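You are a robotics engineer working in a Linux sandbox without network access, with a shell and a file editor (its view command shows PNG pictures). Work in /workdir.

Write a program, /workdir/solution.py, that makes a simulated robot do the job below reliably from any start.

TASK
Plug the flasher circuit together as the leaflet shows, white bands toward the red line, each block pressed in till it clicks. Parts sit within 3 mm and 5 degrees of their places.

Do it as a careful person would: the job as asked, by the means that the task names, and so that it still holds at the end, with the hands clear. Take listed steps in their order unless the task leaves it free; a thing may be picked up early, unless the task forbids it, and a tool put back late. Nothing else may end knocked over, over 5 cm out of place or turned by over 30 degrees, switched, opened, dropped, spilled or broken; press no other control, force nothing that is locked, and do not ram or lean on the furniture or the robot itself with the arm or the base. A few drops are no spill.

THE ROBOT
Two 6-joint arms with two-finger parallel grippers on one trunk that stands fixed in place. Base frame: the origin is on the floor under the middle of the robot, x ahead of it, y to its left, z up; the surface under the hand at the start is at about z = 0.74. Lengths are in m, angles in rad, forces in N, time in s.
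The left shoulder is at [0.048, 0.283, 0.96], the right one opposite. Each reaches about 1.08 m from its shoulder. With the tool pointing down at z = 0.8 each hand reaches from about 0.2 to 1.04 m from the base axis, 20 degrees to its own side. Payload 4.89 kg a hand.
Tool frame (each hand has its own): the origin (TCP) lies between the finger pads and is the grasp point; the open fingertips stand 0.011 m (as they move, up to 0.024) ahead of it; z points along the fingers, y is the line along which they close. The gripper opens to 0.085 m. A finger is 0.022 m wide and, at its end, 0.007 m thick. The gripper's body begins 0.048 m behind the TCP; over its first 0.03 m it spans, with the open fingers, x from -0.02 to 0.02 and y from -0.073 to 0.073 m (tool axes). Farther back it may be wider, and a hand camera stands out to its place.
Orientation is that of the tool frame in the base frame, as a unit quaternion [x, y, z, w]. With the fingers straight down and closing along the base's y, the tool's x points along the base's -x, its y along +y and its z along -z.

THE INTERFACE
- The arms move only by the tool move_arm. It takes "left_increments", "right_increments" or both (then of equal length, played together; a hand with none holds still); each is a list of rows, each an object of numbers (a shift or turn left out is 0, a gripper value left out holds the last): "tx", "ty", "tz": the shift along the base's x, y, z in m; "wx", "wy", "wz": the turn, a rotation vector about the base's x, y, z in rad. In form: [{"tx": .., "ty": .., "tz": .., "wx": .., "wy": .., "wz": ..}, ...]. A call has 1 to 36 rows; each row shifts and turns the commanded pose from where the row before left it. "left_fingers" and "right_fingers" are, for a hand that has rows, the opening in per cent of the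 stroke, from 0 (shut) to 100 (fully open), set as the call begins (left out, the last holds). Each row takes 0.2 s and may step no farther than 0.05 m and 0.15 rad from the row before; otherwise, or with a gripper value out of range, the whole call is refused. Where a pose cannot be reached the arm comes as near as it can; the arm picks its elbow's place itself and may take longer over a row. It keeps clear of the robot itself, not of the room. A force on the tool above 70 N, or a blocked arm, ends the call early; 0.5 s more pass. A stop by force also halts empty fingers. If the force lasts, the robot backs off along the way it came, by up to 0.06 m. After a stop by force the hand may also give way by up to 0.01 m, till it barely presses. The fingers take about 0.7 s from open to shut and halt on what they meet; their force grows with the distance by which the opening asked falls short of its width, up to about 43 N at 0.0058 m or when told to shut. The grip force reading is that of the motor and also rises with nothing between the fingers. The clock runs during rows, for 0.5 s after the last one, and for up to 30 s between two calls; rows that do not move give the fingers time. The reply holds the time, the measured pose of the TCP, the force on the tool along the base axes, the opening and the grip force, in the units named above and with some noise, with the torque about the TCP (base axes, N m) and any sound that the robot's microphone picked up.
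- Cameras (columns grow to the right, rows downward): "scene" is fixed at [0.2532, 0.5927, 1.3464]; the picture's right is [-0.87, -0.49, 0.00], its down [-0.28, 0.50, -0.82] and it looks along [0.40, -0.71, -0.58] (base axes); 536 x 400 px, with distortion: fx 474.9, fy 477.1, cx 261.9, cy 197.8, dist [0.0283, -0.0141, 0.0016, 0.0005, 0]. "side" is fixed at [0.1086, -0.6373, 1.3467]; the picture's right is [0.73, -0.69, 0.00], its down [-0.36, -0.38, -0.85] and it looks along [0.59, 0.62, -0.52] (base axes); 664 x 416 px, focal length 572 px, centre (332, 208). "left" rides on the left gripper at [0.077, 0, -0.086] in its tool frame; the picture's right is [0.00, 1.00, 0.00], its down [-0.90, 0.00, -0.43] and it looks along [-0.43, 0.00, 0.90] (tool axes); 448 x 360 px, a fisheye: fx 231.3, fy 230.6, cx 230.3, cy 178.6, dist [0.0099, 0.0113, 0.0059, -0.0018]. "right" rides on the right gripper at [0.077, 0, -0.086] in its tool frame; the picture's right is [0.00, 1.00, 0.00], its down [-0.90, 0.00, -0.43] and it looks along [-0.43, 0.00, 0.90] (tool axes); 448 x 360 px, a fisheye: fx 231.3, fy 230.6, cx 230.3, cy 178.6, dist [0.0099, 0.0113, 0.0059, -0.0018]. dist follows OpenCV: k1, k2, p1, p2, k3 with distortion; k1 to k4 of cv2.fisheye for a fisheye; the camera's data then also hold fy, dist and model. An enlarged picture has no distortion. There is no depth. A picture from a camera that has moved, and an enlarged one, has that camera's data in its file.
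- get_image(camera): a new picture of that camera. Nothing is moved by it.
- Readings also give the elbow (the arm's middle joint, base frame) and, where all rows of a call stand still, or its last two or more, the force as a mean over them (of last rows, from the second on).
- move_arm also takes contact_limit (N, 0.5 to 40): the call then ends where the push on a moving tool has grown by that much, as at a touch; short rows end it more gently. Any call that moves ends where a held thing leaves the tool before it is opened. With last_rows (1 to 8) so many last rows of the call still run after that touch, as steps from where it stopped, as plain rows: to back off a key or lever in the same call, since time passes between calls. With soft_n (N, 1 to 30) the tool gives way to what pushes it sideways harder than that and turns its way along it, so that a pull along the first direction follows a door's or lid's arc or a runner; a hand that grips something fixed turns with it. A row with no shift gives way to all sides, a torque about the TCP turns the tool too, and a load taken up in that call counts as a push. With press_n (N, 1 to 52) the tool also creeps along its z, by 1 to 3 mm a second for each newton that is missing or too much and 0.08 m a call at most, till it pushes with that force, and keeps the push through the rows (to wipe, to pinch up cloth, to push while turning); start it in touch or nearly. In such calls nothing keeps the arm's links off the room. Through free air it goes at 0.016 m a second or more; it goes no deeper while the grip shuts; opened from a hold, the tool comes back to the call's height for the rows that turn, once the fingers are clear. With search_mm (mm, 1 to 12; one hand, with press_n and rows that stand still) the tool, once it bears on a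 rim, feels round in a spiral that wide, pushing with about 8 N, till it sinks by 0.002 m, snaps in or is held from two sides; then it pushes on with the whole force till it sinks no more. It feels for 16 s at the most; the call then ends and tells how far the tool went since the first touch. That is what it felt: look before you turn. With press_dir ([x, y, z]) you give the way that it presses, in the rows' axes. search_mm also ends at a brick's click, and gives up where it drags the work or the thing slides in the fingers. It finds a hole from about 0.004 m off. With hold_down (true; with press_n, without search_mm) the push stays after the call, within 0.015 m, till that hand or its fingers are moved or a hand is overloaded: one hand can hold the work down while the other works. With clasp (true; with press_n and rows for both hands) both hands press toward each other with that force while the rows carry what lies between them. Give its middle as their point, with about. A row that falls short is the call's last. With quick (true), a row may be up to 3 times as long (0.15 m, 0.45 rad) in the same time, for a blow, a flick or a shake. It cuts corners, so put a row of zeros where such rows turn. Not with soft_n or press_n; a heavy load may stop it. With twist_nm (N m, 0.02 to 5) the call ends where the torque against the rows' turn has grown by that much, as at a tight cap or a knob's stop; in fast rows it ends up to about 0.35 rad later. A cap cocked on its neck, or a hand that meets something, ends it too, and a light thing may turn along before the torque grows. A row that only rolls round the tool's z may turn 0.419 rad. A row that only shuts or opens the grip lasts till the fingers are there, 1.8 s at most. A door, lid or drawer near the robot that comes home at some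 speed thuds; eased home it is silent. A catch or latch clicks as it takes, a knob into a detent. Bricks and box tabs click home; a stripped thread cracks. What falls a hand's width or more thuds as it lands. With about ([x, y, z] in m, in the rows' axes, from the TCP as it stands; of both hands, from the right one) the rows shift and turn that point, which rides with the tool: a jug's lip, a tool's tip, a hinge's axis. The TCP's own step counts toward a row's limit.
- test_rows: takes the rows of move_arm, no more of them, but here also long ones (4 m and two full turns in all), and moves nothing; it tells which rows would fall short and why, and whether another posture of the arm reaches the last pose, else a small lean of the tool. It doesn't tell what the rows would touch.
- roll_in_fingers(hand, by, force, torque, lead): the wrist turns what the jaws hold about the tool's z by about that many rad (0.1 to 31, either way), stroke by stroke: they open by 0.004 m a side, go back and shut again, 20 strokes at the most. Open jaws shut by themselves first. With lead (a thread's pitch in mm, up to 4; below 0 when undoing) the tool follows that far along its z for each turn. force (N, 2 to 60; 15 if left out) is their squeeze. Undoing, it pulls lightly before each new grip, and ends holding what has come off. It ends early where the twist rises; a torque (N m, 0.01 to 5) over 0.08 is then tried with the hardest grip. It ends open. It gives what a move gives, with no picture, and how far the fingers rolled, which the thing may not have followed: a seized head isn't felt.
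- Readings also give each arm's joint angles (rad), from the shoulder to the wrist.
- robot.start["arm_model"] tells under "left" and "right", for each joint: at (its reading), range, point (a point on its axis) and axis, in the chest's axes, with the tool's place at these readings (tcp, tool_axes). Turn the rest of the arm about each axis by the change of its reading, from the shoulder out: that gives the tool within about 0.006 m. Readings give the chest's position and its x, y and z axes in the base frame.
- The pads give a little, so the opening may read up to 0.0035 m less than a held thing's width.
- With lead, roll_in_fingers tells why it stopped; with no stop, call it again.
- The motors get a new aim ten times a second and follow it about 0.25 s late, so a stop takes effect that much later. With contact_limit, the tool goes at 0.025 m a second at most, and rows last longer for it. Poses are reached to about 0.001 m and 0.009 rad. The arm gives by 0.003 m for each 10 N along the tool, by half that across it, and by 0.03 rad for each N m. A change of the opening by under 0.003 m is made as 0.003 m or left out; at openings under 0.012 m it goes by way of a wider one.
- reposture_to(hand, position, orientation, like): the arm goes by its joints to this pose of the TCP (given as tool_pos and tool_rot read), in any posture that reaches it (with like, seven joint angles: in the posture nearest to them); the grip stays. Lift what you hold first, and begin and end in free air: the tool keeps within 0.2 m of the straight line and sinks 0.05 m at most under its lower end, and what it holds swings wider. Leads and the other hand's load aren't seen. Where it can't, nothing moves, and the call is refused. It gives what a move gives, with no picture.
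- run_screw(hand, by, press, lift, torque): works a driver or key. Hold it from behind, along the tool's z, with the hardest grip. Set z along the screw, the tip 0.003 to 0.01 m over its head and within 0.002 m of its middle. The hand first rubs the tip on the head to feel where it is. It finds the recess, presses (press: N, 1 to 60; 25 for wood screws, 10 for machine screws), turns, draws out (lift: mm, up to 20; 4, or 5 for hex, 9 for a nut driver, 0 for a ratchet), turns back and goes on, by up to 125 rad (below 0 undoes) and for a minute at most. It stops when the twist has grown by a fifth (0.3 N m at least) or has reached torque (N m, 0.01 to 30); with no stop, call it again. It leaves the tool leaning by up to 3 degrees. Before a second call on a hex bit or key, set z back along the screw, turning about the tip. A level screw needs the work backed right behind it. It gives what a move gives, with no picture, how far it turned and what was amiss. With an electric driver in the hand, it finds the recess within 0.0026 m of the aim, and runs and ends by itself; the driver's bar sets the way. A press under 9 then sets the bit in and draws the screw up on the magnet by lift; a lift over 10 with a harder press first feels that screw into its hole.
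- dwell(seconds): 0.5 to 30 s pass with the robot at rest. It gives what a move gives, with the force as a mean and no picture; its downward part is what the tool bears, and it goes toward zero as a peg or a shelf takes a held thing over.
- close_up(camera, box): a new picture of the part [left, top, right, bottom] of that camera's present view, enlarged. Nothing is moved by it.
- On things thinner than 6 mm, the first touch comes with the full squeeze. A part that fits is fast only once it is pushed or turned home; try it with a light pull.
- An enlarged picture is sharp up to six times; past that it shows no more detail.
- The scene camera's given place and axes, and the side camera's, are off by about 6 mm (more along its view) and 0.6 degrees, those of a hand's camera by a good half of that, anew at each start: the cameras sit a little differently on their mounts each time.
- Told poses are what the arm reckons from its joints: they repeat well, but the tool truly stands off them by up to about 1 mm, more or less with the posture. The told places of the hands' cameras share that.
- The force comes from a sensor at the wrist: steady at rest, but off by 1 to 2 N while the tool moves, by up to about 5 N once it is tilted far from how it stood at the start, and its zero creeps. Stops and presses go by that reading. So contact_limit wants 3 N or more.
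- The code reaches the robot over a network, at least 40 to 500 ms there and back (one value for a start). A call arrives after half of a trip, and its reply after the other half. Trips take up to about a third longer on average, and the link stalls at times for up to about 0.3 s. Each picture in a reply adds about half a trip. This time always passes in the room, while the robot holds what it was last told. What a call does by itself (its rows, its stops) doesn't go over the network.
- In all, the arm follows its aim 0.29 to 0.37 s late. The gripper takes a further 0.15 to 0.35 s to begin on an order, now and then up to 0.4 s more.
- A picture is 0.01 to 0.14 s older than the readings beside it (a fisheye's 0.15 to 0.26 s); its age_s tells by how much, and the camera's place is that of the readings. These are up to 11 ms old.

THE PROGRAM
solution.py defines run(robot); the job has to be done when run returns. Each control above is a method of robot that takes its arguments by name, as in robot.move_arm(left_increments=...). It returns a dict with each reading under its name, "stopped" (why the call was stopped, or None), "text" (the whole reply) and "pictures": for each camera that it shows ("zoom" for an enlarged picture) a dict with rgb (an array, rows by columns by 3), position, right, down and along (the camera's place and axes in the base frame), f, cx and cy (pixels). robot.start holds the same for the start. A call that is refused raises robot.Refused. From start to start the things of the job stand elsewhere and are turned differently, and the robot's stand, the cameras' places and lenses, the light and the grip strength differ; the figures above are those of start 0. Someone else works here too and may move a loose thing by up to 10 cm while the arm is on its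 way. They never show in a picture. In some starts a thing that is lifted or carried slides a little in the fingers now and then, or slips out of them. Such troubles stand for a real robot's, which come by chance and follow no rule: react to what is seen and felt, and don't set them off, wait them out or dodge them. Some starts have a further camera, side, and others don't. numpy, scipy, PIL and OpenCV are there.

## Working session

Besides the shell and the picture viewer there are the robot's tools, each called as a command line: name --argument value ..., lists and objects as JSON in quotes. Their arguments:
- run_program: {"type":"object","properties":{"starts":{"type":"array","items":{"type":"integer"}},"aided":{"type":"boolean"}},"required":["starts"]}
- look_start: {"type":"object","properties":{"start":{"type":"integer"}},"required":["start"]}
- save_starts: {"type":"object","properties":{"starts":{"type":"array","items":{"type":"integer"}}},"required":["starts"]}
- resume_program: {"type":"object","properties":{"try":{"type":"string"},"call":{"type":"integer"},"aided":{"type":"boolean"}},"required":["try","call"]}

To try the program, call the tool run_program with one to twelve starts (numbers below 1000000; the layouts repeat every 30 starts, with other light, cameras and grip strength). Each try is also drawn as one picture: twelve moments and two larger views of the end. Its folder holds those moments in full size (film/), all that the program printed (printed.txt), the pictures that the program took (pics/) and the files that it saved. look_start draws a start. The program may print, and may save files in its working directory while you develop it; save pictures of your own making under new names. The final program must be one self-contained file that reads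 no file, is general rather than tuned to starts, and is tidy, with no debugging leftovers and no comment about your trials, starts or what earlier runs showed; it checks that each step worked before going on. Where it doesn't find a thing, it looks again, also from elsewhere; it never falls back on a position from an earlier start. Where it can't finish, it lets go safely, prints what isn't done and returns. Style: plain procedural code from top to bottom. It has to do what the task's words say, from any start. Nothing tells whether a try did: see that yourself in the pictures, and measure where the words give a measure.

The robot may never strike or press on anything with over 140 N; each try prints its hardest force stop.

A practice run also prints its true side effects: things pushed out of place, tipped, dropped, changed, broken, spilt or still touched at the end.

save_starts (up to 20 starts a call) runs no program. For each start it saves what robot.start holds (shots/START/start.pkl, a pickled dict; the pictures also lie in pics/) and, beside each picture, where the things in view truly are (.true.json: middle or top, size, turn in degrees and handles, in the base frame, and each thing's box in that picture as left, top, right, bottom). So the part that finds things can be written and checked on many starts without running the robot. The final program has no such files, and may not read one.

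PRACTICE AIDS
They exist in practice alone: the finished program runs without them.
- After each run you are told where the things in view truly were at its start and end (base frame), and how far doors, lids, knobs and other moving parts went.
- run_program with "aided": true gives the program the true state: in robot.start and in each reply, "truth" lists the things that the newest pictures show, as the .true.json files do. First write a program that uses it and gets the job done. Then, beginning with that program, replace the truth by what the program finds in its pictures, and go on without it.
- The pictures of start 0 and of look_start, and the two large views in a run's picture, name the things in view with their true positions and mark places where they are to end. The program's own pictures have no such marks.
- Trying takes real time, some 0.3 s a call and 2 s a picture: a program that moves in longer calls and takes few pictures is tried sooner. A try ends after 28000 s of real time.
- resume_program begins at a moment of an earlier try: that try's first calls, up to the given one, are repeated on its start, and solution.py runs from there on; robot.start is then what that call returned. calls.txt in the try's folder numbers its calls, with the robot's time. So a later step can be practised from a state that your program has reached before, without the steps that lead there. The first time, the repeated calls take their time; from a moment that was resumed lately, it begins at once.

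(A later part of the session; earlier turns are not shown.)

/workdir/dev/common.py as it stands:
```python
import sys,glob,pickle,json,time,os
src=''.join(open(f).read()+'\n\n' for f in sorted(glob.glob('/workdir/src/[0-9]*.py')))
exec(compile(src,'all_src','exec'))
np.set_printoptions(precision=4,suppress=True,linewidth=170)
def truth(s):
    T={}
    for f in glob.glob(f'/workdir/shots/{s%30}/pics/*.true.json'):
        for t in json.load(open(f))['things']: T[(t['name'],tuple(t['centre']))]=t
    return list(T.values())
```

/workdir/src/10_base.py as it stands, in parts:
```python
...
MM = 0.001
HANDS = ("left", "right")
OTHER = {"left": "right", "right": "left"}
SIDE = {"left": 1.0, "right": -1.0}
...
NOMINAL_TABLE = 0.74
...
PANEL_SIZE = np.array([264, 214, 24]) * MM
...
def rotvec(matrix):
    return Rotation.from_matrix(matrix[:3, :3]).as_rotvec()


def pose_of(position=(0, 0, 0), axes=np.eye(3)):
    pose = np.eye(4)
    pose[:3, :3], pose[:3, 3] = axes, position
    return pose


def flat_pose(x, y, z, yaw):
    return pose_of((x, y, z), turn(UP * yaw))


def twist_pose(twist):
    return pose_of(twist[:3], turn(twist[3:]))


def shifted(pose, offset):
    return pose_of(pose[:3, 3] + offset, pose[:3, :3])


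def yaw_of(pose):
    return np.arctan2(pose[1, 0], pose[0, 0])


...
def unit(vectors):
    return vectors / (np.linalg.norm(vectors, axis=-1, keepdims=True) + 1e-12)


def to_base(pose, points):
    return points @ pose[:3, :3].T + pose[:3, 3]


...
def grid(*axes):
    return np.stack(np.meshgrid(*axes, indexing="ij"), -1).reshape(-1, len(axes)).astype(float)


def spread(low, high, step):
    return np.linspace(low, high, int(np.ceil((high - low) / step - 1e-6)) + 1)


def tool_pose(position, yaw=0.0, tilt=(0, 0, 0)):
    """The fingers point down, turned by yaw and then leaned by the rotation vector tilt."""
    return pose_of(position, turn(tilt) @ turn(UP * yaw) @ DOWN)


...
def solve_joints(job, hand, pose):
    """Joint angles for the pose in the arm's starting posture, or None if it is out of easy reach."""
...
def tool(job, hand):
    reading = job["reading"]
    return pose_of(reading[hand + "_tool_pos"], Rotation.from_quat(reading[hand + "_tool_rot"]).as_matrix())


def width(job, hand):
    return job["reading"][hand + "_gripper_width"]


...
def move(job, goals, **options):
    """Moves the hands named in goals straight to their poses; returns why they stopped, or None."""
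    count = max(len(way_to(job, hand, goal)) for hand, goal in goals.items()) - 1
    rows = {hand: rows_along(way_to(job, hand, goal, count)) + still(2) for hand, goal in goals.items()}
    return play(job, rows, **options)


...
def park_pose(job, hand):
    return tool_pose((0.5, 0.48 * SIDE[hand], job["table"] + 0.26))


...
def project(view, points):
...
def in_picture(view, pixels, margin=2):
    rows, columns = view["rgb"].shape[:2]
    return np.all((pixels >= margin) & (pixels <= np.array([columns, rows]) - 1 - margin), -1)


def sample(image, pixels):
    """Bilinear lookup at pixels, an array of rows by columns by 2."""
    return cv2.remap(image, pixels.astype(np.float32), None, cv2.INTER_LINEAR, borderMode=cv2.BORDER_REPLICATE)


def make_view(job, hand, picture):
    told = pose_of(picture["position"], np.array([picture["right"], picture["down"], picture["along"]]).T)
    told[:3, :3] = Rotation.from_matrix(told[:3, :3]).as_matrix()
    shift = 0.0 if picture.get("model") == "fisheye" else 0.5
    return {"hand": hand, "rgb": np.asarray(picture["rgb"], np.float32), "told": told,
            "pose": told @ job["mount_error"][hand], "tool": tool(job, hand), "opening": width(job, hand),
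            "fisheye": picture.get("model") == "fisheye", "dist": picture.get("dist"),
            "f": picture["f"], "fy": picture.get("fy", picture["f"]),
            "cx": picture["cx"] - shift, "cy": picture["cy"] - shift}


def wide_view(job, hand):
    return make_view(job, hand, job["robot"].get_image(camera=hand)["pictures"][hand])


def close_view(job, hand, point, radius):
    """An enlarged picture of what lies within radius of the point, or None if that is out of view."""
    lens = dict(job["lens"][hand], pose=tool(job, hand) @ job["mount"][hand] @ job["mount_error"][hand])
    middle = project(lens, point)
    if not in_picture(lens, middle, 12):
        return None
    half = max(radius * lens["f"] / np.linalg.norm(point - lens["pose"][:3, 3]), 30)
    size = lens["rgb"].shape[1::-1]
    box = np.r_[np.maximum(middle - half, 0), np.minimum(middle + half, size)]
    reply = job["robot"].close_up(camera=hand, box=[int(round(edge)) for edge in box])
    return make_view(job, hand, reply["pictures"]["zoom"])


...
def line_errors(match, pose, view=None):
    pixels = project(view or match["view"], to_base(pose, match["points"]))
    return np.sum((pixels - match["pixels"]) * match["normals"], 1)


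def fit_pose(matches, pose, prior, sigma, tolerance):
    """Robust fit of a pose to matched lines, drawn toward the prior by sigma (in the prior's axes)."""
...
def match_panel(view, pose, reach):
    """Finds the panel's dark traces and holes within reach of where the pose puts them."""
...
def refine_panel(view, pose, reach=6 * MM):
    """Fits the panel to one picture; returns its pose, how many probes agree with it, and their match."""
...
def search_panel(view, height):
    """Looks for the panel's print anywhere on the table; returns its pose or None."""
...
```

```bash
cd /workdir; cat > src/20_calib.py <<'E'
def start_job(robot):
    start = robot.start
    job = {"robot": robot, "reading": start, "arm_model": start["arm_model"], "table": NOMINAL_TABLE,
           "chest": pose_of(start["chest position"], np.array(start["chest axes"]).T),
           "mount_error": {hand: np.eye(4) for hand in HANDS}, "lens": {}, "mount": {}, "roll_sign": {}}
    for hand in HANDS:
        job["roll_sign"][hand] = np.sign(job["arm_model"][hand]["axis"][6][2])
        job["lens"][hand] = wide_view(job, hand)
        job["mount"][hand] = np.linalg.inv(tool(job, hand)) @ job["lens"][hand]["told"]
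    return job


def find_panel(job):
    """Looks for the panel from above the middle of the table, then from further places."""
    height = job["table"] + 0.31
    lookouts = (("left", 0.62, 0.02), ("right", 0.62, -0.12), ("left", 0.68, 0.16), ("right", 0.52, -0.04))
    for hand, x, y in lookouts:
        move(job, {hand: tool_pose((x, y, height)), OTHER[hand]: park_pose(job, OTHER[hand])})
        pose = search_panel(wide_view(job, hand), job["table"] + PANEL_SIZE[2])
        if pose is not None:
            job["panel"] = flat_pose(*pose[:3, 3], yaw_of(pose))
            return True
    return False


def aim_camera(job, hand, point, distance, yaw=0.0, tilt=(0, 0, 0)):
    """The tool pose at which the point lies a little above the middle of the hand's picture."""
    pose = tool_pose((0, 0, 0), yaw, tilt)
    return shifted(pose, point - to_base(pose @ job["mount"][hand], distance * unit(np.array([0, -0.2, 1]))))


def calibration_poses(job, hand):
    side = SIDE[hand]
    turns = ((0, (0, 0, 0)), (0, (0, 0.35, 0)), (-1.4 * side, (0, 0, 0)), (0, (-0.65 * side, 0, 0)),
             (1.4 * side, (-0.65 * side, 0, 0)), (1.4 * side, (0, 0, 0)))
    return [aim_camera(job, hand, job["panel"][:3, 3], 0.25, yaw, tilt) for yaw, tilt in turns]
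E
cat > dev/collect.py <<'E'
import pickle
def run(robot):
    job=start_job(robot); out={'cal':[],'calz':[],'sv':[],'z':[],'pre':[],'truth':robot.start['truth']}
    def pk(v): return dict(v,rgb=v['rgb'].astype('u1'))
    print(find_panel(job)); out['panel']=job['panel']; out['mount']=job['mount']
    c=job['panel'][:3,3]
    for hand in HANDS:
        move(job,{h:park_pose(job,h) for h in HANDS}) if hand=='right' else None
        for p in calibration_poses(job,hand):
            j=solve_joints(job,hand,p)
            st=move(job,{hand:p}); print(hand,st,None if j is None else np.round(j-job['reading'][hand+'_joint angles'],3),np.round(1e3*(tool(job,hand)-p)[:3,3],1))
            out['calz'].append(pk(close_view(job,hand,c,0.11)))
    move(job,{h:park_pose(job,h) for h in HANDS})
    blocks=[t for t in out['truth'] if t['name'].endswith('block')]
    for dx,yl,yr in((-0.03,0.33,-0.14),(0.08,0.33,-0.14),(0.08,0.14,-0.33),(-0.03,0.14,-0.33)):
        print(move(job,{'left':tool_pose((c[0]+dx,c[1]+yl,0.93)),'right':tool_pose((c[0]+dx,c[1]+yr,0.93))}))
        for h in HANDS:
            v=wide_view(job,h); out['sv'].append(pk(v))
            for t in blocks:
                d=np.array(t['centre'])-v['pose'][:3,3]
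                if -0.08<d[0]<0.16 and abs(d[1])<0.13:
                    z=close_view(job,h,np.array(t['centre']),0.045)
                    if z: out['z'].append(dict(pk(z),t=t,sv=len(out['sv'])-1))
    pickle.dump(out,open('data.pkl','wb'))
E
cat > dev/build.sh <<'E'
#!/bin/bash
cd /workdir; python3 - "$@" <<'P'
import glob,sys
parts=[open(f).read().strip('\n') for f in sorted(glob.glob('src/[0-9]*.py'))+sys.argv[1:]]
open('solution.py','w').write('\n\n\n'.join(parts)+'\n')
P
python3 -c "import ast;ast.parse(open('/workdir/solution.py').read())"
E
chmod +x dev/build.sh; dev/build.sh dev/collect.py
```

```text
(no output)
```

run_program --starts '[0,14]' --aided true

```text
start 0: the program ran to its end; ended at 80 s after 62 calls; force stops 0; side effects: none; picture: runs/008_start0/film.png
truly, at the start (base frame, m): plug-in panel middle [0.674, 0.021, 0.759], turned -90.0 degrees; blue resistor block middle [0.523, 0.074, 0.749], turned 178.0 degrees; capacitor block middle [0.75, 0.201, 0.749], turned -102.0 degrees; lamp block middle [0.505, -0.04, 0.749], turned 4.0 degrees; transistor block middle [0.509, 0.193, 0.749], turned -139.0 degrees; yellow resistor block middle [0.816, 0.221, 0.749], turned -53.0 degrees; yellow resistor block middle [0.592, -0.148, 0.765], turned -73.0 degrees; transistor block middle [0.656, -0.362, 0.749], turned 108.0 degrees; lamp block middle [0.763, -0.158, 0.749], turned 16.0 degrees; capacitor block middle [0.763, -0.247, 0.749], turned 113.0 degrees; blue resistor block middle [0.536, -0.22, 0.749], turned -23.0 degrees; purple resistor block middle [0.612, -0.282, 0.765], turned -90.0 degrees; purple resistor block middle [0.682, 0.25, 0.765], turned -90.0 degrees; block holder middle [0.647, -0.23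, 0.748], turned -90.0 degrees; block holder middle [0.647, 0.25, 0.748], turned -90.0 degrees; solder spool middle [0.657, -0.615, 0.755], turned -90.0 degrees
truly, at the end (base frame, m): plug-in panel middle [0.674, 0.021, 0.759], turned -90.0 degrees; blue resistor block middle [0.523, 0.074, 0.749], turned 178.0 degrees; capacitor block middle [0.75, 0.201, 0.749], turned -102.0 degrees; lamp block middle [0.505, -0.04, 0.749], turned 4.0 degrees; transistor block middle [0.509, 0.193, 0.749], turned -139.0 degrees; yellow resistor block middle [0.816, 0.221, 0.749], turned -53.0 degrees; yellow resistor block middle [0.592, -0.148, 0.765], turned -73.0 degrees; transistor block middle [0.656, -0.362, 0.749], turned 108.0 degrees; lamp block middle [0.763, -0.158, 0.749], turned 16.0 degrees; capacitor block middle [0.763, -0.247, 0.749], turned 113.0 degrees; blue resistor block middle [0.536, -0.22, 0.749], turned -23.0 degrees; purple resistor block middle [0.612, -0.282, 0.765], turned -90.0 degrees; purple resistor block middle [0.682, 0.25, 0.765], turned -90.0 degrees; block holder middle [0.647, -0.23, 0.748], turned -90.0 degrees; block holder middle [0.647, 0.25, 0.748], turned -90.0 degrees; solder spool middle [0.657, -0.615, 0.755], turned -90.0 degrees
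True
left None [ 0.001  0.002  0.     0.001  0.    -0.     0.   ] [0.5 0.7 0.6]
left None [-0.001  0.     0.    -0.001 -0.004 -0.003 -0.001] [ 0.3 -0.5 -0.1]
left None [ 0.001  0.     0.     0.002  0.008 -0.    -0.002] [-0.6  0.3  0.1]
left None [ 0.001  0.001  0.    -0.005 -0.01  -0.001 -0.003] [-0.2  0.1 -0.9]
left None [ 0.001  0.002  0.    -0.003 -0.002  0.003  0.001] [-0.2  0.3 -0.1]
left None [ 0.     0.001  0.    -0.001  0.001 -0.    -0.001] [-0.4 -0.3  0.5]
right None [-0.001 -0.     0.     0.003  0.001 -0.    -0.007] [ 0.5 -0.1  0.6]
right None [-0.001  0.003  0.    -0.006 -0.004 -0.002 -0.005] [-0.3 -0.8 -0.1]
right None [-0.001  0.001  0.    -0.002 -0.004 -0.002  0.   ] [-0.1 -0.4 -0.5]
right None [-0.002 -0.001  0.     0.005  0.004 -0.     0.   ] [0.9 0.6 0.2]
right None [-0.002 -0.001  0.    -0.003 -0.007  0.     0.   ] [-0.3 -0.1 -0.7]
right None [-0.001 -0.003  0.     0.006  0.005 -0.     0.004] [0.4 0.2 0.4]
None
None
None
None

start 14: the program ran to its end; ended at 90 s after 62 calls; force stops 0; side effects: none; picture: runs/008_start14/film.png
truly, at the start (base frame, m): plug-in panel middle [0.767, 0.06, 0.759], turned -90.0 degrees; blue resistor block middle [0.626, 0.248, 0.749], turned 56.0 degrees; capacitor block middle [0.613, 0.316, 0.749], turned 151.0 degrees; lamp block middle [0.832, 0.426, 0.749], turned -2.0 degrees; transistor block middle [0.861, 0.269, 0.749], turned 2.0 degrees; yellow resistor block middle [0.859, 0.335, 0.749], turned 48.0 degrees; yellow resistor block middle [0.6, -0.116, 0.749], turned -82.0 degrees; transistor block middle [0.846, -0.139, 0.749], turned 117.0 degrees; lamp block middle [0.663, -0.131, 0.749], turned -58.0 degrees; capacitor block middle [0.872, -0.253, 0.749], turned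 148.0 degrees; blue resistor block middle [0.635, -0.283, 0.749], turned -92.0 degrees; block holder middle [0.747, 0.3, 0.748], turned -90.0 degrees; purple resistor block middle [0.782, 0.3, 0.765], turned -90.0 degrees; purple resistor block middle [0.712, -0.232, 0.765], turned -90.0 degrees; block holder middle [0.747, -0.18, 0.748], turned -90.0 degrees
truly, at the end (base frame, m): plug-in panel middle [0.767, 0.06, 0.759], turned -90.0 degrees; blue resistor block middle [0.626, 0.248, 0.749], turned 56.0 degrees; capacitor block middle [0.613, 0.316, 0.749], turned 151.0 degrees; lamp block middle [0.832, 0.426, 0.749], turned -2.0 degrees; transistor block middle [0.861, 0.269, 0.749], turned 2.0 degrees; yellow resistor block middle [0.859, 0.335, 0.749], turned 48.0 degrees; yellow resistor block middle [0.6, -0.116, 0.749], turned -82.0 degrees; transistor block middle [0.846, -0.139, 0.749], turned 117.0 degrees; lamp block middle [0.663, -0.131, 0.749], turned -58.0 degrees; capacitor block middle [0.872, -0.253, 0.749], turned 148.0 degrees; blue resistor block middle [0.635, -0.283, 0.749], turned -92.0 degrees; purple resistor block middle [0.712, -0.232, 0.765], turned -90.0 degrees; purple resistor block middle [0.782, 0.3, 0.765], turned -90.0 degrees; block holder middle [0.747, -0.18, 0.748], turned -90.0 degrees; block holder middle [0.747, 0.3, 0.748], turned -90.0 degrees; leaflet middle [1.003, 0.042, 0.873], turned -89.0 degrees
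True
left None [-0.    -0.002  0.     0.003  0.001 -0.    -0.   ] [-0.1 -0.6  0.1]
left None None [-15.5  -0.3   5. ]
left None [ 0.     0.003  0.    -0.009 -0.009 -0.    -0.004] [-0.4  0.4 -0.3]
left None [ 0.002 -0.002  0.     0.001  0.002  0.001  0.006] [ 0.2  0.2 -0.7]
left None [ 0.003  0.     0.    -0.001 -0.001  0.005 -0.004] [0.  0.5 0. ]
left None [-0.001 -0.001  0.     0.002  0.002 -0.003  0.003] [0.  0.  0.6]
right None [ 0.001  0.004  0.    -0.005 -0.002 -0.    -0.001] [-0.4 -0.4  0.9]
right None None [-39.5  -0.1  11.3]
right None [-0.001 -0.001  0.     0.003 -0.    -0.003 -0.001] [0.4 0.3 0.2]
right None [ 0.002 -0.003  0.     0.003  0.003  0.003 -0.003] [ 0.5 -0.8 -0.1]
right None [-0.003 -0.     0.     0.004  0.005 -0.007  0.004] [-0.6 -0.1  0.3]
right None [ 0.002  0.001  0.    -0.001 -0.005  0.005 -0.001] [-0.1  0.4 -0.4]
None
None
None
None
```

```bash
cd /workdir; cat > dev/t3.py <<'E'
exec(open('dev/common.py').read())
def load(f):
    d=pickle.load(open(f,'rb'))
    for k in('calz','sv','z'):
        for v in d[k]: v['rgb']=v['rgb'].astype('f4')
    return d
for f in sys.argv[1:]:
  d=load(f); tp=[t for t in d['truth'] if 'panel' in t['name']][0]
  for hand in HANDS:
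    vs=[v for v in d['calz'] if v['hand']==hand]
    fits=[refine_panel(v,d['panel'],10*MM) for v in vs]
    # free fit per view
    ms=[];free=[]
    for v,(p,n,m) in zip(vs,fits):
        for r in (1.2*MM,)*2:
            m=match_panel(v,p,r); p=fit_pose([m],p,p,[1]*6,0.15*MM)
        e=line_errors(m,p); ok=(m['weights']>0.5)&(abs(e)<0.35e-3); m['weights']=ok*1.0
        ms.append(m); free.append(p)
        print('  n',round(n),ok.sum(),'rms',round(1e3*np.sqrt(np.mean(e[ok]**2)),3),(p[:3,3]-tp['centre'])*1e3,np.degrees(rotvec(p)))
    for mode in('told','tool'):
        base=[v['told'] if mode=='told' else v['tool']@d['mount'][hand] for v in vs]
        def res(x):
            P=flat_pose(*x[6:10])
            return np.concatenate([line_errors(m,P,dict(m['view'],pose=b@twist_pose(x[:6])))[m['weights']>0] for m,b in zip(ms,base)])*1e3
        r=least_squares(res,np.r_[np.zeros(6),d['panel'][:3,3],yaw_of(d['panel'])],x_scale=1e-3)
        x=r.x
        print(hand,mode,'rms',np.sqrt(np.mean(r.fun**2)).round(3),'cam',x[:3]*1e3,np.degrees(x[3:6]),'panel',x[6:9],np.degrees(x[9]),tp['centre'])
        print('   cam in tool',(d['mount'][hand]@twist_pose(x[:6]))[:3,3]*1e3)
E
python3 dev/t3.py runs/008_start0/data.pkl runs/008_start14/data.pkl
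```

```text
  n 315 315 rms 0.095 [ 1.4401 -1.006   3.4449] [ -0.2248   0.4776 -90.23  ]
  n 316 316 rms 0.078 [ 1.1526 -1.1054  2.1679] [ -0.2159   0.3896 -90.2484]
  n 315 314 rms 0.087 [-1.6268 -3.2251  3.4396] [  0.1429   0.3834 -90.2273]
  n 309 309 rms 0.104 [ 1.3267 -1.2107  3.9398] [ -0.1323   0.3965 -90.3707]
  n 314 314 rms 0.073 [0.228  1.355  1.7872] [ -0.2717   0.0035 -90.2844]
  n 316 315 rms 0.082 [0.1904 2.6384 3.327 ] [ -0.377    0.0983 -90.2257]
left told rms 0.165 cam [ 1.51   -3.2498 -1.9763] [-0.2369 -0.1329  0.0131] panel [0.6727 0.0209 0.7629] -90.277513012918 [0.674, 0.021, 0.759]
   cam in tool [ 81.7844   1.3083 -85.3886]
left tool rms 0.21 cam [ 1.6905 -1.4673 -2.4401] [-0.2456 -0.2053  0.2159] panel [0.6743 0.0206 0.7642] -90.4954897415343 [0.674, 0.021, 0.759]
   cam in tool [ 80.3743   1.4886 -86.5736]
  n 315 315 rms 0.084 [-3.4989 -0.1902  6.4652] [ -0.2199   0.3968 -89.9116]
  n 310 310 rms 0.072 [-3.1311 -0.3988  8.0521] [ -0.224    0.5281 -89.9668]
  n 316 316 rms 0.074 [-0.0616 -5.7383  6.596 ] [ -0.4258   0.0508 -89.9173]
  n 316 317 rms 0.098 [-3.5831 -1.0054  6.8582] [ -0.0327   0.2318 -89.7786]
  n 316 316 rms 0.075 [1.2322 2.8201 9.5683] [  0.357    0.2645 -89.9963]
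  n 314 313 rms 0.077 [1.3363 3.9788 6.5744] [  0.179    0.4351 -89.925 ]
right told rms 0.126 cam [0.0787 2.7704 2.2338] [-0.3654 -0.1938  0.0945] panel [0.6754 0.02   0.7651] -90.09475865744307 [0.674, 0.021, 0.759]
   cam in tool [ 72.0397  -0.5743 -85.9747]
right tool rms 0.167 cam [0.4578 1.2834 2.827 ] [-0.3635 -0.1294  0.0719] panel [0.6741 0.0206 0.7642] -90.11939795092296 [0.674, 0.021, 0.759]
   cam in tool [ 73.1265  -0.1931 -84.7999]
  n 317 317 rms 0.087 [1.5061 0.9267 6.3038] [ -0.3535   0.2051 -90.0217]
  n 316 316 rms 0.068 [1.9667 0.9684 5.4434] [ -0.3988   0.1672 -89.9657]
  n 314 314 rms 0.081 [-0.4613 -1.1397  6.1454] [ -0.1297   0.4479 -90.0142]
  n 309 309 rms 0.106 [1.457  2.2623 5.7612] [ -0.3247   0.1383 -90.1375]
  n 313 313 rms 0.076 [-0.1147  4.0944  4.2491] [ -0.1393  -0.1835 -89.9261]
  n 315 316 rms 0.083 [-0.3101  3.1333  5.9936] [ -0.1704  -0.1159 -90.0225]
left told rms 0.118 cam [-0.4961 -4.0064  0.8429] [-0.245   0.1559 -0.0487] panel [0.7662 0.0611 0.7629] -89.89137083391395 [0.767, 0.06, 0.759]
   cam in tool [ 80.5544   0.5031 -82.6161]
left tool rms 0.211 cam [-1.6188 -3.2113  0.056 ] [-0.2358  0.1307  0.1353] panel [0.7669 0.06   0.764 ] -90.07921074042571 [0.767, 0.06, 0.759]
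   cam in tool [ 80.1746  -0.6196 -83.6683]
  n 314 315 rms 0.089 [ 0.5016  0.3739 10.9851] [ -0.355    0.1255 -89.9121]
  n 317 317 rms 0.077 [ 1.2643  0.4419 11.5679] [ -0.3164   0.1951 -89.9257]
  n 316 316 rms 0.074 [-0.6572 -0.8936 10.7758] [ -0.1808  -0.146  -89.9308]
  n 316 314 rms 0.097 [ 0.7574 -3.1819 10.9352] [ -0.1847   0.0596 -89.7725]
  n 316 316 rms 0.071 [ 2.1845 -4.0904 10.0619] [  0.0813   0.3224 -89.8098]
  n 315 316 rms 0.08 [ 2.0163 -0.9778 10.8642] [ -0.0074   0.4517 -89.936 ]
right told rms 0.157 cam [-1.7539 -3.4854  4.5868] [-0.2798  0.0271  0.2645] panel [0.7677 0.0589 0.7647] -90.1451973697195 [0.767, 0.06, 0.759]
   cam in tool [ 77.5685  -2.9505 -80.7579]
right tool rms 0.269 cam [-0.768  -3.9825  4.8913] [-0.1842  0.0321  0.0848] panel [0.7672 0.06   0.7642] -89.94687088819498 [0.767, 0.06, 0.759]
   cam in tool [ 77.886   -1.9644 -80.2695]
```

```bash
cd /workdir; cat >> dev/common.py <<'E'
def load(f):
    d=pickle.load(open(f,'rb'))
    for k in('calz','sv','z'):
        for v in d[k]: v['rgb']=v['rgb'].astype('f4')
    return d
E
cat > dev/t4.py <<'E'
exec(open('dev/common.py').read())
for f in sys.argv[1:]:
  d=load(f); tp=[t for t in d['truth'] if 'panel' in t['name']][0]
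  for hand in HANDS:
    vs=[v for v in d['calz'] if v['hand']==hand]
    for v in vs+[v for v in d['sv'] if v['hand']==hand]:
        Rt=v['told'][:3,:3]@d['mount'][hand][:3,:3].T
        print(hand,(v['told'][:3,3]-v['tool'][:3,3]-Rt@[0.077,0,-0.086])*1e3, rotvec(Rt@v['tool'][:3,:3].T)*1e3)
    ms=[refine_panel(v,d['panel'],10*MM)[2] for v in vs]
    for mode in('hyb',):
        base=[pose_of(v['tool'][:3,3],v['told'][:3,:3]@d['mount'][hand][:3,:3].T)@d['mount'][hand] for v in vs]
        def res(x):
            P=flat_pose(*x[6:10])
            return np.concatenate([line_errors(m,P,dict(m['view'],pose=b@twist_pose(x[:6])))[m['weights']>0] for m,b in zip(ms,base)])*1e3
        r=least_squares(res,np.r_[np.zeros(6),d['panel'][:3,3],yaw_of(d['panel'])],x_scale=1e-3)
        x=r.x
        print(hand,mode,'rms',np.sqrt(np.mean(r.fun**2)).round(3),'cam',x[:3]*1e3,np.degrees(x[3:6]),'panel',x[6:9],np.degrees(x[9]),tp['centre'])
E
python3 dev/t4.py runs/008_start0/data.pkl runs/008_start14/data.pkl
```

```text
left [-1.1307 -0.1172 -1.0274] [0.5229 0.3568 0.4908]
left [-1.25   -0.0177 -1.5656] [-0.9198 -0.5904  0.2465]
left [-1.4181 -0.1976 -0.9086] [0.5747 0.9968 1.9303]
left [-1.1839  0.4315 -1.0797] [-0.0363  0.2538  1.0331]
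left [-1.1752  0.3331 -1.1823] [ 1.2728 -0.4839 -0.475 ]
left [-1.4791  0.6163 -0.9893] [ 1.545   0.5144 -1.9853]
left [-1.5052  0.3109 -1.1677] [-0.592  -0.466   0.0637]
left [-1.3772  0.0039 -1.289 ] [0.632  0.5687 0.6157]
left [-1.2429  0.3711 -1.1269] [-0.0141 -0.3437 -1.3994]
left [-0.8967  0.1001 -0.7855] [ 0.2198  1.1192 -1.2837]
left hyb rms 0.168 cam [ 1.8416 -1.4336 -2.4286] [-0.2087 -0.1993  0.1358] panel [0.6742 0.0208 0.7641] -90.41224543313189 [0.674, 0.021, 0.759]
right [ 1.764  -0.7172  0.2688] [0.4669 0.4024 0.06  ]
right [ 1.5204 -0.5521  0.1429] [-0.4399 -0.4228  0.8046]
right [ 1.5332 -0.1927  0.5198] [1.5317 1.1694 1.8012]
right [ 1.6816 -0.529   0.5751] [0.6795 0.0542 1.1433]
right [ 1.5086 -0.6272  0.3548] [ 0.6394 -1.2945  0.9913]
right [ 1.6526 -0.9897  0.5615] [0.2249 1.6094 1.9676]
right [ 1.5925 -0.8112  0.3444] [-0.7665  0.2482  1.6563]
right [ 1.4917 -0.326   0.493 ] [1.5957 0.0936 2.0103]
right [ 1.4496 -0.161   0.3552] [1.0998 0.5827 0.1093]
right [ 1.9913 -0.3002  0.6932] [1.2979 0.088  1.5862]
right hyb rms 0.135 cam [0.7193 1.1729 2.7964] [-0.3688 -0.2016  0.1573] panel [0.674  0.0207 0.7642] -90.15465679621998 [0.674, 0.021, 0.759]
left [-0.4808  0.953  -0.5828] [ 0.4091 -0.2235  0.2311]
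left [-0.8171  1.0935 -1.2437] [-0.1209  0.7973  0.5082]
left [-0.5227  0.8597 -1.0386] [-0.3643  0.2899  1.1404]
left [-0.6362  1.2263 -0.9663] [0.4865 0.8604 0.6357]
left [-0.3078  1.1642 -0.9642] [ 1.1188 -0.9665 -1.181 ]
left [-0.6698  0.8333 -1.1336] [ 1.9102 -0.2689 -0.5796]
left [-0.542   0.6941 -0.7047] [-0.0642 -2.0364 -1.1077]
left [-0.6578  0.9077 -0.8299] [ 1.6654 -1.0014  0.3558]
left [-0.6057  1.0575 -0.8435] [ 0.5736 -0.6076  0.3621]
left [-0.1795  0.7636 -0.902 ] [ 0.6941 -0.5738  1.2265]
left hyb rms 0.154 cam [-1.2988 -3.075  -0.0274] [-0.1931  0.068   0.1851] panel [0.7668 0.0601 0.7641] -90.13887880696329 [0.767, 0.06, 0.759]
right [ 0.1652 -1.0243  0.1689] [ 0.1626  0.4043 -0.497 ]
right [ 0.8283 -1.8586  0.4821] [-0.9044  1.5389  0.3684]
right [ 0.7071 -1.2257  0.1529] [ 0.5863 -0.4959 -1.6907]
right [ 0.414  -1.2046  0.4898] [-1.4638 -0.3951 -0.066 ]
right [ 0.5631 -1.0808  0.3749] [1.8111 1.7181 0.9088]
right [ 0.3454 -1.2872  0.1152] [ 1.7756  1.4336 -1.3771]
right [ 0.6924 -1.3569  0.6933] [ 0.5612  0.0882 -0.8977]
right [ 0.1002 -0.9431  0.5002] [ 0.6565 -0.0017 -0.8261]
right [ 0.5839 -1.3244  0.4071] [-1.8183  0.5111  1.0061]
right [ 0.6616 -1.1972  0.3449] [ 0.8241  2.1206 -0.4294]
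right hyb rms 0.246 cam [-0.8033 -4.4049  4.9451] [-0.2869  0.059   0.248 ] panel [0.7671 0.0602 0.7641] -90.12268991970728 [0.767, 0.06, 0.759]
```

```bash
cd /workdir; python3 - <<'E'
import re
s=open('src/10_base.py').read()
old=s[s.index('def make_view'):s.index('def wide_view')]
new='''def place_view(job, view):
    """Gives the view the tool's and the camera's pose, by the camera's told pose and the calibration."""
    calibration = job["calibration"][view["hand"]]
    view["tool"] = shifted(view["told"], -calibration["offset"]) @ np.linalg.inv(calibration["told_mount"])
    view["pose"] = view["tool"] @ calibration["mount"]
    return view


def make_view(job, hand, picture):
    axes = np.array([picture["right"], picture["down"], picture["along"]]).T
    fisheye = picture.get("model") == "fisheye"
    shift = 0.0 if fisheye else 0.5
    return place_view(job, {
        "hand": hand, "rgb": np.asarray(picture["rgb"], np.float32), "opening": width(job, hand),
        "told": pose_of(picture["position"], Rotation.from_matrix(axes).as_matrix()),
        "fisheye": fisheye, "dist": picture.get("dist"), "f": picture["f"], "fy": picture.get("fy", picture["f"]),
        "cx": picture["cx"] - shift, "cy": picture["cy"] - shift})


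'''
s=s.replace(old,new).replace('tool(job, hand) @ job["mount"][hand] @ job["mount_error"][hand]','tool(job, hand) @ job["calibration"][hand]["mount"]')
open('src/10_base.py','w').write(s)
E
cat > src/20_calib.py <<'E'
def start_job(robot):
    start = robot.start
    job = {"robot": robot, "reading": start, "arm_model": start["arm_model"], "table": NOMINAL_TABLE,
           "chest": pose_of(start["chest position"], np.array(start["chest axes"]).T),
           "calibration": {}, "lens": {}, "roll_sign": {}, "aim": {}, "white": {}}
    for hand in HANDS:
        job["roll_sign"][hand] = np.sign(job["arm_model"][hand]["axis"][6][2])
        job["aim"][hand] = tool(job, hand)
        job["calibration"][hand] = {"offset": np.zeros(3), "told_mount": np.eye(4), "mount": np.eye(4)}
        job["lens"][hand] = wide_view(job, hand)
        mount = np.linalg.inv(tool(job, hand)) @ job["lens"][hand]["told"]
        job["calibration"][hand].update(told_mount=mount, mount=mount)
    return job


def find_panel(job):
    """Looks for the panel from above the middle of the table, then from further places."""
    height = job["table"] + 0.31
    lookouts = (("left", 0.62, 0.02), ("right", 0.62, -0.12), ("left", 0.68, 0.16), ("right", 0.52, -0.04))
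    for hand, x, y in lookouts:
        move(job, {hand: tool_pose((x, y, height)), OTHER[hand]: park_pose(job, OTHER[hand])})
        pose = search_panel(wide_view(job, hand), job["table"] + PANEL_SIZE[2])
        if pose is not None:
            job["panel"] = flat_pose(*pose[:3, 3], yaw_of(pose))
            return True
    return False


def aim_camera(job, hand, point, distance, yaw=0.0, tilt=(0, 0, 0)):
    """The tool pose at which the point lies a little above the middle of the hand's picture."""
    pose = tool_pose((0, 0, 0), yaw, tilt)
    sight = to_base(pose @ job["calibration"][hand]["mount"], distance * unit(np.array([0, -0.2, 1])))
    return shifted(pose, point - sight)


def panel_white(view, panel):
    """The colour in which this camera sees the panel, which is the reference for all other colours."""
    pixels = project(view, to_base(panel, grid(spread(-0.1, 0.1, 0.01), spread(-0.08, 0.08, 0.01), [0])))
    colours = sample(view["rgb"], pixels[None])[0][in_picture(view, pixels)]
    return np.median(colours / colours.mean(1, keepdims=True).clip(1), 0)


def solve_calibration(job, hand, views, tools):
    """Finds where the camera sits on the hand from views of the panel; returns the panel and the misfit."""
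    calibration = job["calibration"][hand]
    axes = Rotation.from_matrix([t[:3, :3].T @ v["told"][:3, :3] for t, v in zip(tools, views)]).mean().as_matrix()
    system = np.vstack([np.c_[t[:3, :3], np.eye(3)] for t in tools] + [0.2 * np.eye(6)[3:]])
    gaps = np.concatenate([v["told"][:3, 3] - t[:3, 3] for t, v in zip(tools, views)] + [np.zeros(3)])
    solution = np.linalg.lstsq(system, gaps, rcond=None)[0]
    calibration.update(told_mount=pose_of(solution[:3], axes), offset=solution[3:])
    fits = [refine_panel(place_view(job, view), job["panel"], 10 * MM) for view in views]
    if min(agreeing for _, agreeing, _ in fits) < 150:
        return None, np.inf

    def errors(x):
        mount, panel = calibration["told_mount"] @ twist_pose(x[:6]), flat_pose(*x[6:])
        return np.concatenate([match["weights"] * line_errors(match, panel, dict(view, pose=view["tool"] @ mount))
                               for view, (_, _, match) in zip(views, fits)])

    fit = least_squares(errors, np.r_[np.zeros(6), job["panel"][:3, 3], yaw_of(job["panel"])], x_scale=MM)
    calibration["mount"] = calibration["told_mount"] @ twist_pose(fit.x[:6])
    return flat_pose(*fit.x[6:]), np.sqrt(np.mean(fit.fun ** 2))


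def calibrate(job, hand):
    side, middle = SIDE[hand], job["panel"][:3, 3]
    move(job, {OTHER[hand]: park_pose(job, OTHER[hand])})
    views, tools = [], []
    for yaw, lean_x, lean_y in ((0, 0, 0), (0, 0, -0.3), (-1.4, 0, 0), (0, -0.65, 0), (1.4, -0.65, 0), (1.4, 0, 0)):
        pose = aim_camera(job, hand, middle, 0.25, yaw * side, (lean_x * side, lean_y, 0))
        if solve_joints(job, hand, pose) is not None and not move(job, {hand: pose}):
            views.append(close_view(job, hand, middle, 0.11))
            tools.append(tool(job, hand))
    panel, misfit = solve_calibration(job, hand, views, tools) if len(views) >= 4 else (None, np.inf)
    if misfit > 0.5 * MM:
        return False
    job["panel"], job["table"] = panel, panel[2, 3] - PANEL_SIZE[2]
    job["white"][hand] = panel_white(place_view(job, views[0]), panel)
    return True
E
cat >> dev/common.py <<'E'
def old_job(f):
    d=load(f)
    job={'panel':d['panel'],'calibration':{h:{'offset':np.zeros(3),'told_mount':d['mount'][h],'mount':d['mount'][h]} for h in HANDS},'white':{}}
    for h in HANDS:
        vs=[v for v in d['calz'] if v['hand']==h]; ts=[v['tool'] for v in vs]
        P,mis=solve_calibration(job,h,vs,ts); job['panel']=P
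        job['white'][h]=panel_white(place_view(job,vs[0]),P)
        print(h,P[:3,3],mis*1e3,job['calibration'][h]['mount'][:3,3]*1e3,job['calibration'][h]['offset']*1e3,job['white'][h])
    job['table']=P[2,3]-PANEL_SIZE[2]
    for k in('calz','sv','z'):
        for v in d[k]: place_view(job,v)
    return job,d
def tile(ims,n,out,sc=1):
    ims=[np.clip(i,0,255).astype('u1') for i in ims]
    if sc!=1: ims=[cv2.resize(i,None,fx=sc,fy=sc,interpolation=cv2.INTER_AREA if sc<1 else cv2.INTER_CUBIC) for i in ims]
    H=max(i.shape[0] for i in ims);W=max(i.shape[1] for i in ims)
    ims=[np.pad(i,((0,H-i.shape[0]),(0,W-i.shape[1]),(0,0))) for i in ims]
    while len(ims)%n: ims.append(ims[0]*0)
    cv2.imwrite(out,np.vstack([np.hstack(ims[i:i+n]) for i in range(0,len(ims),n)])[:,:,::-1])
E
cat > dev/t5.py <<'E'
exec(open('dev/common.py').read())
job,d=old_job('runs/008_start0/data.pkl')
job,d=old_job('runs/008_start14/data.pkl')
tile([v['rgb'] for v in d['sv']],4,'v/a.png')
tile([v['rgb'] for v in d['z']],7,'v/b.png',0.5)
E
python3 dev/t5.py
```

```text
left [0.6742 0.0208 0.764 ] 0.16197270784070333 [ 80.4301   1.4296 -86.4105] [-1.5127  0.0811 -1.0994] [0.9985 1.0212 0.9798]
right [0.674  0.0207 0.7644] 0.12505418376532815 [ 73.2311   0.0005 -84.9138] [ 1.4776 -0.6498  0.6751] [1.0117 1.0188 0.9681]
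left [0.7668 0.0602 0.764 ] 0.11640192460163461 [ 80.2769  -0.4772 -83.7013] [-0.5662  0.9053 -1.1651] [0.9594 1.0316 1.0082]
right [0.7671 0.0603 0.7642] 0.15531516015152178 [ 78.1314  -1.688  -80.1215] [ 0.5423 -1.3883  0.5612] [0.9941 1.0341 0.972 ]
```

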